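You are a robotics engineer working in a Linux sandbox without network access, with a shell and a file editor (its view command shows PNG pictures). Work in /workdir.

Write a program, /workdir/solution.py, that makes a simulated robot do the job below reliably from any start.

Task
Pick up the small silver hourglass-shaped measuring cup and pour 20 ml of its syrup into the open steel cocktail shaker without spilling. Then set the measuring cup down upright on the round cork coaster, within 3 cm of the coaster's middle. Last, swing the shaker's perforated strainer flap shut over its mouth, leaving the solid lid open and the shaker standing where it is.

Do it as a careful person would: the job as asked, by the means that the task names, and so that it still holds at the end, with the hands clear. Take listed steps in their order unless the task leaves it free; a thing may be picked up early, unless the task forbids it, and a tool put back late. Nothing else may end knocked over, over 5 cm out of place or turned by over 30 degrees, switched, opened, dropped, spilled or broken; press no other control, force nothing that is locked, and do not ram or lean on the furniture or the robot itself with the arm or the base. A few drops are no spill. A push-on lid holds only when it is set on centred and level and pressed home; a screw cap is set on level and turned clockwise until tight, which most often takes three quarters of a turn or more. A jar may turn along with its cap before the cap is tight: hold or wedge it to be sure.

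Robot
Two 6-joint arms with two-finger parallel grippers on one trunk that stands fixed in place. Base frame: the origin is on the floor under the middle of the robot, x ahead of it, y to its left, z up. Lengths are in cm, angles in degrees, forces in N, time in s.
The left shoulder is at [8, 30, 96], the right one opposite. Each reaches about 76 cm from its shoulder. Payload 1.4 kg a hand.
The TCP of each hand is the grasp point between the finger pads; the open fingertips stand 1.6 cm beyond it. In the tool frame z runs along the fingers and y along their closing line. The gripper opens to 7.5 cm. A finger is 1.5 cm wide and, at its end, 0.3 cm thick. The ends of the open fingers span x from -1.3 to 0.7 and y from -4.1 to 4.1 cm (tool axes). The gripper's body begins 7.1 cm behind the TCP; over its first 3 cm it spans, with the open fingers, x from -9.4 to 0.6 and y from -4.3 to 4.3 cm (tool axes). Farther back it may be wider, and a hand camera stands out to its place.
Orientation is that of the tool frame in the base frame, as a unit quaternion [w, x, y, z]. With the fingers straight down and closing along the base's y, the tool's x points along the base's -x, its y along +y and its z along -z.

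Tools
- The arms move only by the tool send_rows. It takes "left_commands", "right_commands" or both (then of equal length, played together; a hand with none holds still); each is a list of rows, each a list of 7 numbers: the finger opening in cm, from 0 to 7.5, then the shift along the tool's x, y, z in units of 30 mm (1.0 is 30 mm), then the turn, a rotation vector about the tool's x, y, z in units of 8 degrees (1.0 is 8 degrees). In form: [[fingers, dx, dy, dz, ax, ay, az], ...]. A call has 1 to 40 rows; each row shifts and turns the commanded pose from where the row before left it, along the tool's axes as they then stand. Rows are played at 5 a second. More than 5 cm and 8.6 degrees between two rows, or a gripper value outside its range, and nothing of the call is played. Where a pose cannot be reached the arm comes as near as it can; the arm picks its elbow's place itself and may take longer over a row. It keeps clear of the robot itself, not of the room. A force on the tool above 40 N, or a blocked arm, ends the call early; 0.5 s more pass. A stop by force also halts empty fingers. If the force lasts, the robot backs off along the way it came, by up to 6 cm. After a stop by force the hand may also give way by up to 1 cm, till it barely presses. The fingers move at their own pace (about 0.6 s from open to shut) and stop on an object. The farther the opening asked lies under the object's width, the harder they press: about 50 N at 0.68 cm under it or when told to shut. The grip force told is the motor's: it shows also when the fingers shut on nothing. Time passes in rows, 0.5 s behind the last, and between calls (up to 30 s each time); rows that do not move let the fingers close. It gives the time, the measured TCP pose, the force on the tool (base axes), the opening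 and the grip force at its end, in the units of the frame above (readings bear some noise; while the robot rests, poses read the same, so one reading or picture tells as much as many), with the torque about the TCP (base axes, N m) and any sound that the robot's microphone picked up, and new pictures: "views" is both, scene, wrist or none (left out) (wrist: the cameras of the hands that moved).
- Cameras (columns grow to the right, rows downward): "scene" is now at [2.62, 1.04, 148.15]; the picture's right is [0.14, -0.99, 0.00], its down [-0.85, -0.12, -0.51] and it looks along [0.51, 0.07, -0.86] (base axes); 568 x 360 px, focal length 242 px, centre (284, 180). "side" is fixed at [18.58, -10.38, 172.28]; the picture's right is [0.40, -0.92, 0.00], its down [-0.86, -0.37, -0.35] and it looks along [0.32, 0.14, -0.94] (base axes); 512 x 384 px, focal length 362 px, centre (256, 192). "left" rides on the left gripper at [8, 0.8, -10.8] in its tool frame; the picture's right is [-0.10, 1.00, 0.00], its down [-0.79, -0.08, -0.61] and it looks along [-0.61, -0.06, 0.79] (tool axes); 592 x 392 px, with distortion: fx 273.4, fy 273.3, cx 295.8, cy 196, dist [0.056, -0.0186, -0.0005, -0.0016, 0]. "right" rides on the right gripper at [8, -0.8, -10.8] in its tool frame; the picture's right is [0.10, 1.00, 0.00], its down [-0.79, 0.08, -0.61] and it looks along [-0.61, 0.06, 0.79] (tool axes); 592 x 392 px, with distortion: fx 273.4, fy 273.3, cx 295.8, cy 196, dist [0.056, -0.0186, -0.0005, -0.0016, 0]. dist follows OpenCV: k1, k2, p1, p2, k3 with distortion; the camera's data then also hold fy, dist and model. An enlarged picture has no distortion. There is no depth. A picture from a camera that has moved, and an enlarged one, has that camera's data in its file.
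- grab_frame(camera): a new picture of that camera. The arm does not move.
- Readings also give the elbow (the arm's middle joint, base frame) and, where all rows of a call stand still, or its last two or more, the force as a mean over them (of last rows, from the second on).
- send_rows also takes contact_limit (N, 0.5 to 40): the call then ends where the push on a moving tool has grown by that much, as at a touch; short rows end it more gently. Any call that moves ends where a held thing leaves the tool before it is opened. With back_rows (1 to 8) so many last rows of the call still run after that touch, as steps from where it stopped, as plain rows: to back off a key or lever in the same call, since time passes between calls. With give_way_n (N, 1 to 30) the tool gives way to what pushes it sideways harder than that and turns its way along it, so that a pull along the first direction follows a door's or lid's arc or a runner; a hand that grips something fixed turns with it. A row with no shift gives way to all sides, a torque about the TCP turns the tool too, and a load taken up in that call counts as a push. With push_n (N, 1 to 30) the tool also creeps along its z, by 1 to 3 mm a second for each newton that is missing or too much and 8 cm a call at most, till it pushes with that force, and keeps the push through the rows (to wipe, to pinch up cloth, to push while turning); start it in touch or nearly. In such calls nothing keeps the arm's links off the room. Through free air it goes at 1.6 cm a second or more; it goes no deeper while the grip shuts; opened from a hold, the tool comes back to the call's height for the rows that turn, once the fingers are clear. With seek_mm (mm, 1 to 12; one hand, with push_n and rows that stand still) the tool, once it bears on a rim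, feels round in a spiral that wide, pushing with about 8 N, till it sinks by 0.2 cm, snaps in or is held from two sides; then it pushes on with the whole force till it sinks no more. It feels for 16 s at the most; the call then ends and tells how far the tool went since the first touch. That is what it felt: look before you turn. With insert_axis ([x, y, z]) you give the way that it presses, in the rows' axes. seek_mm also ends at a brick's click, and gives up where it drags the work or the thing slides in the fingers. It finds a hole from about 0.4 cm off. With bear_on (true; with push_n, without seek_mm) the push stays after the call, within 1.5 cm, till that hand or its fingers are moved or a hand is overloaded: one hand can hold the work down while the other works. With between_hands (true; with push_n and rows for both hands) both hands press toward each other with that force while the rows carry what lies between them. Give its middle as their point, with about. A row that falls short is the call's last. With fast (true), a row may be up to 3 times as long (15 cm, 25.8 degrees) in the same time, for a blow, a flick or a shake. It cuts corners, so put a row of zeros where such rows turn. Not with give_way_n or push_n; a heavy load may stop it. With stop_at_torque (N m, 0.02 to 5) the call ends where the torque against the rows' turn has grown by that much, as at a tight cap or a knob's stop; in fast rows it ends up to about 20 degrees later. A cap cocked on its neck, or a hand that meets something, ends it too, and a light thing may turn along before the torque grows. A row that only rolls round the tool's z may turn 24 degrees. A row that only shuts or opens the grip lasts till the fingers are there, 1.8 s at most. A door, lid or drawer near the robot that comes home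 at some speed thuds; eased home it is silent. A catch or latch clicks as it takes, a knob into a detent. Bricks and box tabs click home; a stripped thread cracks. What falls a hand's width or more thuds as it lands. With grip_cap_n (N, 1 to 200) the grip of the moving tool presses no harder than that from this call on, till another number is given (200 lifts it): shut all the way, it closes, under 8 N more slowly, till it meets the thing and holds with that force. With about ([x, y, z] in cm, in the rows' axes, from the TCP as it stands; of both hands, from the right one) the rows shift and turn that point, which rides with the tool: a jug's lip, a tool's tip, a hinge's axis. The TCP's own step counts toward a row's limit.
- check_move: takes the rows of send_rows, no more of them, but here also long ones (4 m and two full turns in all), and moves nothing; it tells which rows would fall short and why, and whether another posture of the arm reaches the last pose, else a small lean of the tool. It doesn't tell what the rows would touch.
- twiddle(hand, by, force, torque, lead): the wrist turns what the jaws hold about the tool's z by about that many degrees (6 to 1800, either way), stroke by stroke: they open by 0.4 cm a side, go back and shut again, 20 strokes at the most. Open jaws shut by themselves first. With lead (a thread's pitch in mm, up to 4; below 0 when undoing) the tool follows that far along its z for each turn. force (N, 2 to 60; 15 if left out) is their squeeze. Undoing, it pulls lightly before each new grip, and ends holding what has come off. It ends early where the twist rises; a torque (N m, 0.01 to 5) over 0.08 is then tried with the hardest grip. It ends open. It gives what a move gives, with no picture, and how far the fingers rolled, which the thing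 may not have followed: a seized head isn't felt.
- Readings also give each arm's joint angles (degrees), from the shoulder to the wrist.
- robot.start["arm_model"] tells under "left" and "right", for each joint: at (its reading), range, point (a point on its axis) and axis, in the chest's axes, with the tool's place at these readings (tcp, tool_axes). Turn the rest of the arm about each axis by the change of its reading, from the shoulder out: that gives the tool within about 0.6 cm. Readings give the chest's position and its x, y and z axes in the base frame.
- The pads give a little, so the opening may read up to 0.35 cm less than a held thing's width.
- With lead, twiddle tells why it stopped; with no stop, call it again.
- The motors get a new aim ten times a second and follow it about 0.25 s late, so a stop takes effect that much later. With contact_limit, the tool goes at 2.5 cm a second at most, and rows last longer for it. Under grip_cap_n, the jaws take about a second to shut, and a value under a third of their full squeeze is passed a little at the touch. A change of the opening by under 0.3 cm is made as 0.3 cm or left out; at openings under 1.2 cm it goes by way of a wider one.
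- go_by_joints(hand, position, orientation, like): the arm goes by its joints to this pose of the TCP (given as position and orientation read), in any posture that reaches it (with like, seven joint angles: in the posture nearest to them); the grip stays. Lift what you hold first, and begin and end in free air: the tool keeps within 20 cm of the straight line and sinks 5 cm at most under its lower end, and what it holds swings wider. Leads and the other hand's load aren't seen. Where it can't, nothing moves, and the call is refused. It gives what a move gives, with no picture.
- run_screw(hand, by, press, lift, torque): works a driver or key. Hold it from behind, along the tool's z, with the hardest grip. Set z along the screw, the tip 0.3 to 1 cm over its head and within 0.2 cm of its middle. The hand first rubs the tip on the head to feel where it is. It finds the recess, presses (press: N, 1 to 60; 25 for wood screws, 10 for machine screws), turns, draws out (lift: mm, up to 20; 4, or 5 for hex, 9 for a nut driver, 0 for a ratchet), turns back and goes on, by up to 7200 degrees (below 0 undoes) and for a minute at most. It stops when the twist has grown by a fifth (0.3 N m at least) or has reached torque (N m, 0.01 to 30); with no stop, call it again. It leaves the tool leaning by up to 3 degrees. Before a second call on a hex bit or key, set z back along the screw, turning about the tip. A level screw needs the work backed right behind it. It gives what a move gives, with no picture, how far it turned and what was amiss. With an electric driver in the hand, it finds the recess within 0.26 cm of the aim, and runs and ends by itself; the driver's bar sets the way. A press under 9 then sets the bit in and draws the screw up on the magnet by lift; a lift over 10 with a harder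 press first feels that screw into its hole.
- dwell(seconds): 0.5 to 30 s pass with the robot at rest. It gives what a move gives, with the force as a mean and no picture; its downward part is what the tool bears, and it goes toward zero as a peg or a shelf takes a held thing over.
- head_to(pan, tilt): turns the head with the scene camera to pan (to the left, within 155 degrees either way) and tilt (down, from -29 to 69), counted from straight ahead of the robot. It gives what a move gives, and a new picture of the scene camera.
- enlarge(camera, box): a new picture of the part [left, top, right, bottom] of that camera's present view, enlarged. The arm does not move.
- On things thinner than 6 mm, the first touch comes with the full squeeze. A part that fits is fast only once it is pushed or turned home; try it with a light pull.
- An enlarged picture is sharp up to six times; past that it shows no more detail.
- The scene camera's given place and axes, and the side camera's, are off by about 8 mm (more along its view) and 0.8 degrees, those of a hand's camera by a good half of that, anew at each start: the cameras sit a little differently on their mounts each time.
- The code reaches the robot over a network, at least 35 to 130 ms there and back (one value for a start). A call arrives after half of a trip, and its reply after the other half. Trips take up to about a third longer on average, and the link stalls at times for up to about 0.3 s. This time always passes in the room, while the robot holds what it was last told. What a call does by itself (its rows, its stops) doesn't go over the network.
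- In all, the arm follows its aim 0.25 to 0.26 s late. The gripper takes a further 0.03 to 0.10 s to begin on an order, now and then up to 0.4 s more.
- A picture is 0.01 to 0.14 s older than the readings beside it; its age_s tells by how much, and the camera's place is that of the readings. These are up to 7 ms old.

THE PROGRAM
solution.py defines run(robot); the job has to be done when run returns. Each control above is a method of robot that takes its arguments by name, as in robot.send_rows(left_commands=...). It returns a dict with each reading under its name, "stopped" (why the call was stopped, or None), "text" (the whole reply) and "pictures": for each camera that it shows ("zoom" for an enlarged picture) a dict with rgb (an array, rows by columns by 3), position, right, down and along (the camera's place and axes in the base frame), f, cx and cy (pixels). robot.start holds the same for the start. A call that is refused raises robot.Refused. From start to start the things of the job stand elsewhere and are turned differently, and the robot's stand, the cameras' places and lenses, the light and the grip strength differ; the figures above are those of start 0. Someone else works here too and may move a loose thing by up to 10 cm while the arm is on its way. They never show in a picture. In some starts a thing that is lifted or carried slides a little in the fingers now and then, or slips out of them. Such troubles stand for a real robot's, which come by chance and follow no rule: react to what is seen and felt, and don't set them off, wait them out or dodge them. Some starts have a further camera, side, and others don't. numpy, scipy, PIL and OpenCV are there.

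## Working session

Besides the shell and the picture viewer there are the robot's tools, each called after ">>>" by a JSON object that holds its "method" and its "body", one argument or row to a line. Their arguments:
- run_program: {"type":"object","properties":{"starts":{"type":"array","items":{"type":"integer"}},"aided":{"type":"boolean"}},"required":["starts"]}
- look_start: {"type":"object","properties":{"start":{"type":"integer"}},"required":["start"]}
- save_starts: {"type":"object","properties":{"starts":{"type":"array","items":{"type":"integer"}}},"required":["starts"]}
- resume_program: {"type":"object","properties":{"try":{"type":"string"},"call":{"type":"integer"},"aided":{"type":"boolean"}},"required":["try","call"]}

Start 0 reads:
time: 0.0
left_position: [39.81, 30.28, 88.55]
left_orientation: [0.003, -0.001, 1.0, 0.0]
left_contact_force: [0.7, 0.1, 0.4]
left_wrist_torque: [0.0, 0.0, 0.02]
left_gripper_width: 7.5
left_finger_force: 0.1
left_joint angles: [-0.4, 26.7, 0.0, 93.2, 59.9, 90.0, -0.3]
left_elbow: [19.91, 30.11, 119.59]
right_position: [39.81, -29.87, 88.49]
right_orientation: [0.003, -0.003, 1.0, 0.003]
right_contact_force: [-0.5, 0.2, -0.6]
right_wrist_torque: [0.04, -0.02, -0.02]
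right_gripper_width: 7.5
right_finger_force: 0.0
right_joint angles: [0.1, 26.7, 0.0, 93.3, 59.7, 89.7, -0.4]
right_elbow: [19.89, -30.0, 119.59]
chest position: [-0.01, 0.01, 95.99]
chest axes: [[1.0, 0.0, 0.0], [0.0, 1.0, 0.0], [0.0, 0.0, 1.0]]
head pan, tilt: [8.2, 59.2]
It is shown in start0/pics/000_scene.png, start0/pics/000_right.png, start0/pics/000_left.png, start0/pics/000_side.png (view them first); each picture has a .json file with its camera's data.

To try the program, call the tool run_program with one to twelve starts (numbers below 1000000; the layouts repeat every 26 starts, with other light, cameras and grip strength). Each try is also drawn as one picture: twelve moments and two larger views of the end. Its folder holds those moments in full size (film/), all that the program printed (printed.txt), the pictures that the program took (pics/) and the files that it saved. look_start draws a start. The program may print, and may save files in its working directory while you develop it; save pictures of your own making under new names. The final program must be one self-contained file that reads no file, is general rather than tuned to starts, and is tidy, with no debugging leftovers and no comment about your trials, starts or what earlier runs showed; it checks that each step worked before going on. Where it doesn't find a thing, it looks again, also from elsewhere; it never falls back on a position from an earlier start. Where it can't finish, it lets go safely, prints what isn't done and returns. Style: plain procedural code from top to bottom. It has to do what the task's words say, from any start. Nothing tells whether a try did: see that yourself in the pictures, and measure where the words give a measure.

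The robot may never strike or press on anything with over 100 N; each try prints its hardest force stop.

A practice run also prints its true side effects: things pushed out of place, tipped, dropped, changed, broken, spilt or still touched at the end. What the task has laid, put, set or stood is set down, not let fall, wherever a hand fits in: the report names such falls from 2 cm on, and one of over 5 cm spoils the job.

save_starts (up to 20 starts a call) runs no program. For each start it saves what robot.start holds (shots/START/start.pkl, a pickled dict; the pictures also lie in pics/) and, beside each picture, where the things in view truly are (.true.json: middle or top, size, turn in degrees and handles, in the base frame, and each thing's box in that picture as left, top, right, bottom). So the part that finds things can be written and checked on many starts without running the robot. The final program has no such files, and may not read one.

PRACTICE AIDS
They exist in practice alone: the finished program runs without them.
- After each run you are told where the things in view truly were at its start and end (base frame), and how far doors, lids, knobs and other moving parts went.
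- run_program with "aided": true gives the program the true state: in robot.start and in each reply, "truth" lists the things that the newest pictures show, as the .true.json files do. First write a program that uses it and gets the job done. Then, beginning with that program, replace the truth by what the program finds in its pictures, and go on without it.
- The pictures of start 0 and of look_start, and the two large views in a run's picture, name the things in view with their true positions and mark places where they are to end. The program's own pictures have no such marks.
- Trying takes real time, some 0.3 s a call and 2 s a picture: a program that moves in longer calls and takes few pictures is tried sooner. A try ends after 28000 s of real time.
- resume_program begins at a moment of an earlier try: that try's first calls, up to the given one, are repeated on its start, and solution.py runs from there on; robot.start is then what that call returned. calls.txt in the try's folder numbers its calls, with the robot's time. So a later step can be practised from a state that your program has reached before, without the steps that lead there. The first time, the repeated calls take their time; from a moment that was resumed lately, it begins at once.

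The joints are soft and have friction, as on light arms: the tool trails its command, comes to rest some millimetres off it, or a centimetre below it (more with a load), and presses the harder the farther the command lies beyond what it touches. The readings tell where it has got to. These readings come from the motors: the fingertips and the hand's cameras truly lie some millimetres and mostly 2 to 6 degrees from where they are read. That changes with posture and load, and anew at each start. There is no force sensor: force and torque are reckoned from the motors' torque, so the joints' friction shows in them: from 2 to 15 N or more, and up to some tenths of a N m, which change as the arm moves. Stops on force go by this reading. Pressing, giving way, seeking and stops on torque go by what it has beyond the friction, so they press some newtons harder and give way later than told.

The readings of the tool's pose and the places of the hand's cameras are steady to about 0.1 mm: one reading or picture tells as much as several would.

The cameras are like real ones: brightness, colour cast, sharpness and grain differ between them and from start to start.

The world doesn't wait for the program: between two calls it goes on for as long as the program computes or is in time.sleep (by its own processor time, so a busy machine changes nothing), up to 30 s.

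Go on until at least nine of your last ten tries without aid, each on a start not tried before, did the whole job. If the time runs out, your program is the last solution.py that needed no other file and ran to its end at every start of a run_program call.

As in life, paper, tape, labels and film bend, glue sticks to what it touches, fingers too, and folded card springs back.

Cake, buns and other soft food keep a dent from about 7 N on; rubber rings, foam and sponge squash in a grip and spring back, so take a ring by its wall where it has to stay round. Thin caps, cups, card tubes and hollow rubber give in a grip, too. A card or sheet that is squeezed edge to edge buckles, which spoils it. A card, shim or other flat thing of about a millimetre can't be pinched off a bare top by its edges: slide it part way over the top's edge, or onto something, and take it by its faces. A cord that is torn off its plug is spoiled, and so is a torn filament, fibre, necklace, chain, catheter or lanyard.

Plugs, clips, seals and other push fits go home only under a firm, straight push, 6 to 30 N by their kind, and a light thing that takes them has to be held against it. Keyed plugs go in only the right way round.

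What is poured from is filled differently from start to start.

```bash
cd /workdir; ls -laR . | head -60; cat start0/pics/*.json; nproc; free -g; python3 -c "import cv2, scipy, numpy; print(cv2.__version__, scipy.__version__, numpy.__version__)"; pip list 2>/dev/null
```

```text
.:
total 16
drwxr-xr-x  4 agent agent 4096 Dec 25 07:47 .
drwxr-xr-x 22 root  root  4096 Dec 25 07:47 ..
drwxr-xr-x  2 agent agent 4096 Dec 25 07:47 pics
drwxr-xr-x  3 agent agent 4096 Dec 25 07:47 start0

./pics:
total 8
drwxr-xr-x 2 agent agent 4096 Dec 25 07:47 .
drwxr-xr-x 4 agent agent 4096 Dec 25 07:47 ..

./start0:
total 12
drwxr-xr-x 3 agent agent 4096 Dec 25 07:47 .
drwxr-xr-x 4 agent agent 4096 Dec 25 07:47 ..
drwxr-xr-x 2 agent agent 4096 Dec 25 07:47 pics

./start0/pics:
total 1132
drwxr-xr-x 2 agent agent   4096 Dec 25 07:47 .
drwxr-xr-x 3 agent agent   4096 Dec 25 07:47 ..
-rw-r--r-- 1 agent agent    275 Jan  1  1970 000_left.json
-rw-r--r-- 1 agent agent 271054 Jan  1  1970 000_left.png
-rw-r--r-- 1 agent agent    275 Jan  1  1970 000_right.json
-rw-r--r-- 1 agent agent 285955 Jan  1  1970 000_right.png
-rw-r--r-- 1 agent agent    193 Jan  1  1970 000_scene.json
-rw-r--r-- 1 agent agent 309288 Jan  1  1970 000_scene.png
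-rw-r--r-- 1 agent agent    196 Jan  1  1970 000_side.json
-rw-r--r-- 1 agent agent 261140 Jan  1  1970 000_side.png
{"position": [31.73, 31.05, 99.29], "right": [0.0952, 0.9954, 0.0017], "down": [0.7842, -0.0761, 0.6159], "along": [0.6132, -0.0573, -0.7879], "f": 273.4, "cx": 295.8, "cy": 196.0, "fy": 273.3, "dist": [0.056, -0.0186, -0.0005, -0.0016, 0], "model": "radial", "age_s": 0.094}{"position": [31.88, -30.78, 99.14], "right": [-0.1054, 0.9944, 0.0058], "down": [0.7833, 0.0795, 0.6166], "along": [0.6128, 0.0696, -0.7873], "f": 273.4, "cx": 295.8, "cy": 196.0, "fy": 273.3, "dist": [0.056, -0.0186, -0.0005, -0.0016, 0], "model": "radial", "age_s": 0.083}{"position": [2.62, 1.04, 148.15], "right": [0.1434, -0.9897, 0.0], "down": [-0.8503, -0.1232, -0.5117], "along": [0.5064, 0.0734, -0.8592], "f": 242.1, "cx": 284.0, "cy": 180.0, "age_s": 0.09}{"position": [18.58, -10.38, 172.28], "right": [0.3989, -0.917, 0.0], "down": [-0.8576, -0.3731, -0.3539], "along": [0.3246, 0.1412, -0.9353], "f": 361.6, "cx": 256.0, "cy": 192.0, "age_s": 0.093}2
               total        used        free      shared  buff/cache   available
Mem:               3           0           3           0           0           3
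Swap:              0           0           0
4.12.0 1.16.1 2.3.5
```

View /workdir/start0/pics/000_scene.png

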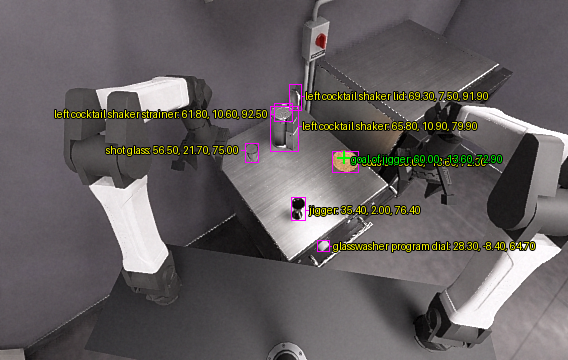

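View /workdir/start0/pics/000_right.png

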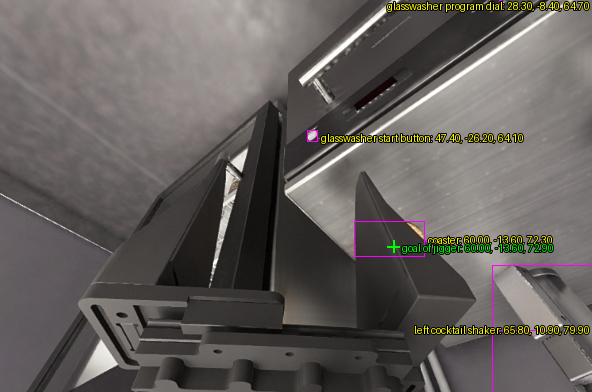

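View /workdir/start0/pics/000_left.png

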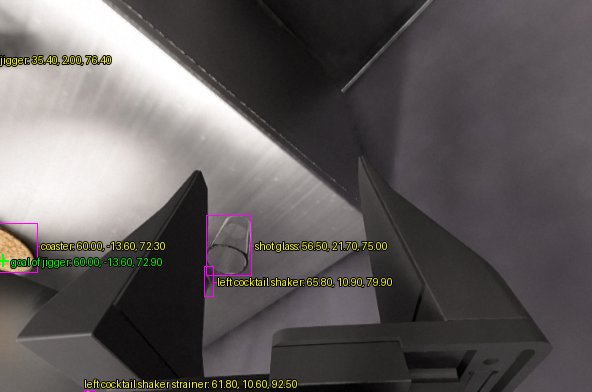

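View /workdir/start0/pics/000_side.png

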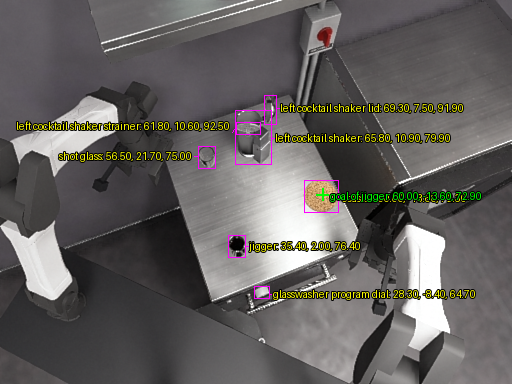

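>>> {"method": "save_starts", "body": {
  "starts": [0,1,2,3,4,5,6,7,8,9,10,11,12,13,14,15,16,17,18,19]
}}

```text
shots/0: start.pkl, pics/000_scene.true.json, pics/000_right.true.json, pics/000_left.true.json, pics/000_side.true.json
shots/1: start.pkl, pics/000_scene.true.json, pics/000_right.true.json, pics/000_left.true.json, pics/000_side.true.json
shots/2: start.pkl, pics/000_scene.true.json, pics/000_right.true.json, pics/000_left.true.json, pics/000_side.true.json
shots/3: start.pkl, pics/000_scene.true.json, pics/000_right.true.json, pics/000_left.true.json, pics/000_side.true.json
shots/4: start.pkl, pics/000_scene.true.json, pics/000_right.true.json, pics/000_left.true.json, pics/000_side.true.json
shots/5: start.pkl, pics/000_scene.true.json, pics/000_right.true.json, pics/000_left.true.json, pics/000_side.true.json
shots/6: start.pkl, pics/000_scene.true.json, pics/000_right.true.json, pics/000_left.true.json, pics/000_side.true.json
shots/7: start.pkl, pics/000_scene.true.json, pics/000_right.true.json, pics/000_left.true.json, pics/000_side.true.json
shots/8: start.pkl, pics/000_scene.true.json, pics/000_right.true.json, pics/000_left.true.json, pics/000_side.true.json
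shots/9: start.pkl, pics/000_scene.true.json, pics/000_right.true.json, pics/000_left.true.json, pics/000_side.true.json
shots/10: start.pkl, pics/000_scene.true.json, pics/000_right.true.json, pics/000_left.true.json, pics/000_side.true.json
shots/11: start.pkl, pics/000_scene.true.json, pics/000_right.true.json, pics/000_left.true.json, pics/000_side.true.json
shots/12: start.pkl, pics/000_scene.true.json, pics/000_right.true.json, pics/000_left.true.json, pics/000_side.true.json
shots/13: start.pkl, pics/000_scene.true.json, pics/000_right.true.json, pics/000_left.true.json, pics/000_side.true.json
shots/14: start.pkl, pics/000_scene.true.json, pics/000_right.true.json, pics/000_left.true.json, pics/000_side.true.json
shots/15: start.pkl, pics/000_scene.true.json, pics/000_right.true.json, pics/000_left.true.json, pics/000_side.true.json
shots/16: start.pkl, pics/000_scene.true.json, pics/000_right.true.json, pics/000_left.true.json, pics/000_side.true.json
shots/17: start.pkl, pics/000_scene.true.json, pics/000_right.true.json, pics/000_left.true.json, pics/000_side.true.json
shots/18: start.pkl, pics/000_scene.true.json, pics/000_right.true.json, pics/000_left.true.json, pics/000_side.true.json
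shots/19: start.pkl, pics/000_scene.true.json, pics/000_right.true.json, pics/000_left.true.json, pics/000_side.true.json
```

>>> {"method": "save_starts", "body": {
  "starts": [20,21,22,23,24,25,26,27,28,29,30,31,32,33,34,35,36,37,38,39]
}}

```text
shots/20: start.pkl, pics/000_scene.true.json, pics/000_right.true.json, pics/000_left.true.json, pics/000_side.true.json
shots/21: start.pkl, pics/000_scene.true.json, pics/000_right.true.json, pics/000_left.true.json, pics/000_side.true.json
shots/22: start.pkl, pics/000_scene.true.json, pics/000_right.true.json, pics/000_left.true.json, pics/000_side.true.json
shots/23: start.pkl, pics/000_scene.true.json, pics/000_right.true.json, pics/000_left.true.json, pics/000_side.true.json
shots/24: start.pkl, pics/000_scene.true.json, pics/000_right.true.json, pics/000_left.true.json, pics/000_side.true.json
shots/25: start.pkl, pics/000_scene.true.json, pics/000_right.true.json, pics/000_left.true.json, pics/000_side.true.json
shots/26: start.pkl, pics/000_scene.true.json, pics/000_right.true.json, pics/000_left.true.json, pics/000_side.true.json
shots/27: start.pkl, pics/000_scene.true.json, pics/000_right.true.json, pics/000_left.true.json, pics/000_side.true.json
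shots/28: start.pkl, pics/000_scene.true.json, pics/000_right.true.json, pics/000_left.true.json, pics/000_side.true.json
shots/29: start.pkl, pics/000_scene.true.json, pics/000_right.true.json, pics/000_left.true.json, pics/000_side.true.json
shots/30: start.pkl, pics/000_scene.true.json, pics/000_right.true.json, pics/000_left.true.json, pics/000_side.true.json
shots/31: start.pkl, pics/000_scene.true.json, pics/000_right.true.json, pics/000_left.true.json, pics/000_side.true.json
shots/32: start.pkl, pics/000_scene.true.json, pics/000_right.true.json, pics/000_left.true.json, pics/000_side.true.json
shots/33: start.pkl, pics/000_scene.true.json, pics/000_right.true.json, pics/000_left.true.json, pics/000_side.true.json
shots/34: start.pkl, pics/000_scene.true.json, pics/000_right.true.json, pics/000_left.true.json, pics/000_side.true.json
shots/35: start.pkl, pics/000_scene.true.json, pics/000_right.true.json, pics/000_left.true.json, pics/000_side.true.json
shots/36: start.pkl, pics/000_scene.true.json, pics/000_right.true.json, pics/000_left.true.json, pics/000_side.true.json
shots/37: start.pkl, pics/000_scene.true.json, pics/000_right.true.json, pics/000_left.true.json, pics/000_side.true.json
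shots/38: start.pkl, pics/000_scene.true.json, pics/000_right.true.json, pics/000_left.true.json, pics/000_side.true.json
shots/39: start.pkl, pics/000_scene.true.json, pics/000_right.true.json, pics/000_left.true.json, pics/000_side.true.json
```

```bash
cd /workdir; cat shots/0/pics/000_scene.true.json; echo; python3 -c "
import pickle
s=pickle.load(open('shots/0/start.pkl','rb'))
for k,v in s.items():
    if k=='pictures':
        for c,p in v.items(): print(c,{a:(b if a!='rgb' else b.shape) for a,b in p.items()})
    else: print(k,v)
"
```

```text
{"time_s": 0.0, "things": [{"name": "jigger", "centre": [35.4, 2.0, 76.4], "size": [4.4, 4.2, 8.8], "yaw": 130.0, "tilt": 0, "foot_top_z": [72.0, 80.8], "box": [291, 197, 305, 220]}, {"name": "left cocktail shaker", "centre": [65.8, 10.9, 79.9], "size": [6.8, 10.0, 15.8], "yaw": 162.0, "tilt": 0, "foot_top_z": [72.0, 87.8], "box": [270, 106, 298, 151]}, {"name": "coaster", "centre": [60.0, -13.6, 72.3], "size": [10.0, 10.0, 0.6], "yaw": -119.0, "tilt": 0, "foot_top_z": [72.0, 72.6], "box": [332, 151, 358, 172]}, {"name": "left cocktail shaker strainer", "centre": [61.8, 10.6, 92.5], "handles": [[60.6, 10.1, 96.3]], "moves": "turns", "axis": [0.38, -0.93, 0.0], "pivot": [62.4, 10.8, 87.8], "now": 102.0, "shut_open": [0.0, 104.0], "box": [274, 103, 292, 121]}, {"name": "shot glass", "centre": [56.5, 21.7, 75.0], "size": [5.0, 4.9, 6.0], "yaw": 45.0, "tilt": 0, "foot_top_z": [72.0, 78.0], "box": [245, 143, 258, 162]}, {"name": "glasswasher start button", "centre": [47.4, -26.2, 64.1], "handles": [[47.2, -26.3, 64.1]], "moves": "slides", "axis": [0.71, 0.71, 0.0], "now": -0.0, "shut_open": [0.0, 0.2]}, {"name": "glasswasher program dial", "centre": [28.3, -8.4, 64.7], "handles": [[28.2, -8.6, 64.7]], "moves": "turns", "axis":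 [0.71, 0.71, 0.0], "pivot": [29.1, -7.6, 64.7], "now": 0.0, "shut_open": [0.0, 240.0], "box": [317, 240, 329, 251]}, {"name": "left cocktail shaker lid", "centre": [69.3, 7.5, 91.9], "handles": [[69.5, 7.2, 96.3]], "moves": "turns", "axis": [0.85, 0.53, 0.0], "pivot": [68.5, 8.8, 87.8], "now": 102.1, "shut_open": [0.0, 104.0], "box": [289, 84, 301, 110]}]}
stopped None
text time: 0.0
left_position: [39.81, 30.28, 88.55]
left_orientation: [0.003, -0.001, 1.0, 0.0]
left_contact_force: [0.7, 0.1, 0.4]
left_wrist_torque: [0.0, 0.0, 0.02]
left_gripper_width: 7.5
left_finger_force: 0.1
left_joint angles: [-0.4, 26.7, 0.0, 93.2, 59.9, 90.0, -0.3]
left_elbow: [19.91, 30.11, 119.59]
right_position: [39.81, -29.87, 88.49]
right_orientation: [0.003, -0.003, 1.0, 0.003]
right_contact_force: [-0.5, 0.2, -0.6]
right_wrist_torque: [0.04, -0.02, -0.02]
right_gripper_width: 7.5
right_finger_force: 0.0
right_joint angles: [0.1, 26.7, 0.0, 93.3, 59.7, 89.7, -0.4]
right_elbow: [19.89, -30.0, 119.59]
chest position: [-0.01, 0.01, 95.99]
chest axes: [[1.0, 0.0, 0.0], [0.0, 1.0, 0.0], [0.0, 0.0, 1.0]]
head pan, tilt: [8.2, 59.2]
time 0.0
left_position [39.81, 30.28, 88.55]
left_orientation [0.003, -0.001, 1.0, 0.0]
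left_contact_force [0.7, 0.1, 0.4]
left_wrist_torque [0.0, 0.0, 0.02]
left_gripper_width 7.5
left_finger_force 0.1
left_joint angles [-0.4, 26.7, 0.0, 93.2, 59.9, 90.0, -0.3]
left_elbow [19.91, 30.11, 119.59]
right_position [39.81, -29.87, 88.49]
right_orientation [0.003, -0.003, 1.0, 0.003]
right_contact_force [-0.5, 0.2, -0.6]
right_wrist_torque [0.04, -0.02, -0.02]
right_gripper_width 7.5
right_finger_force 0.0
right_joint angles [0.1, 26.7, 0.0, 93.3, 59.7, 89.7, -0.4]
right_elbow [19.89, -30.0, 119.59]
chest position [-0.01, 0.01, 95.99]
chest axes [[1.0, 0.0, 0.0], [0.0, 1.0, 0.0], [0.0, 0.0, 1.0]]
head pan, tilt [8.2, 59.2]
scene {'position': array([  2.62,   1.04, 148.15]), 'right': array([ 0.1434, -0.9897,  0.    ]), 'down': array([-0.8503, -0.1232, -0.5117]), 'along': array([ 0.5064,  0.0734, -0.8592]), 'f': 242.1, 'cx': 284.0, 'cy': 180.0, 'age_s': 0.09, 'rgb': (360, 568, 3)}
right {'position': array([ 31.88, -30.78,  99.14]), 'right': array([-0.1054,  0.9944,  0.0058]), 'down': array([0.7833, 0.0795, 0.6166]), 'along': array([ 0.6128,  0.0696, -0.7873]), 'f': 273.4, 'cx': 295.8, 'cy': 196.0, 'fy': 273.3, 'dist': array([ 0.056 , -0.0186, -0.0005, -0.0016,  0.    ]), 'model': 'radial', 'age_s': 0.083, 'rgb': (392, 592, 3)}
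left {'position': array([31.73, 31.05, 99.29]), 'right': array([0.0952, 0.9954, 0.0017]), 'down': array([ 0.7842, -0.0761,  0.6159]), 'along': array([ 0.6132, -0.0573, -0.7879]), 'f': 273.4, 'cx': 295.8, 'cy': 196.0, 'fy': 273.3, 'dist': array([ 0.056 , -0.0186, -0.0005, -0.0016,  0.    ]), 'model': 'radial', 'age_s': 0.094, 'rgb': (392, 592, 3)}
side {'position': array([ 18.58, -10.38, 172.28]), 'right': array([ 0.3989, -0.917 ,  0.    ]), 'down': array([-0.8576, -0.3731, -0.3539]), 'along': array([ 0.3246,  0.1412, -0.9353]), 'f': 361.6, 'cx': 256.0, 'cy': 192.0, 'age_s': 0.093, 'rgb': (384, 512, 3)}
arm_model {'left': {'at': [-0.42, 26.68, 0.0, 93.17, 59.88, 90.05, -0.31], 'range': [[-148.0, 173.0], [-88.0, 118.0], [0.0, 0.0], [2.0, 175.0], [-88.0, 88.0], [2.0, 178.0], [-118.0, 118.0]], 'point': [[6.0, 30.0, -4.09], [8.0, 30.01, 0.0], [8.0, 30.01, 0.0], [19.85, 30.1, 23.59], [44.09, 30.28, 16.6], [48.07, 30.31, 9.22], [44.14, 30.28, 5.67]], 'axis': [[0.0, 0.0, -1.0], [-0.0074, 1.0, 0.0], [0.0, 0.0, 0.0], [-0.0074, 1.0, 0.0], [-0.0074, 1.0, 0.0], [1.0, 0.0074, 0.0047], [-0.0047, -0.0009, 1.0]], 'slides': [False, False, False, False, False, False, False], 'tcp': [39.8, 30.29, -7.45], 'tool_axes': [[-1.0, -0.002, -0.0047], [-0.002, 1.0, 0.0009], [0.0047, 0.0009, -1.0]]}, 'right': {'at': [0.08, 26.72, 0.0, 93.26, 59.74, 89.65, -0.36], 'range': [[-148.0, 173.0], [-88.0, 118.0], [0.0, 0.0], [2.0, 175.0], [-88.0, 88.0], [2.0, 178.0], [-118.0, 118.0]], 'point': [[6.0, -30.0, -4.09], [8.0, -29.99, 0.0], [8.0, -29.99, 0.0], [19.87, -29.98, 23.58], [44.09, -29.94, 16.53], [48.08, -29.94, 9.15], [44.14, -29.92, 5.6]], 'axis': [[0.0, 0.0, 1.0], [-0.0015, 1.0, 0.0], [0.0, 0.0, 0.0], [-0.0015, 1.0, 0.0], [-0.0015, 1.0, 0.0], [-1.0, -0.0015, -0.0048], [0.0048, 0.0061, -1.0]], 'slides':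 [False, False, False, False, False, False, False], 'tcp': [39.8, -29.88, -7.52], 'tool_axes': [[-1.0, -0.0077, -0.0048], [-0.0078, 1.0, 0.006], [0.0048, 0.0061, -1.0]]}}
```

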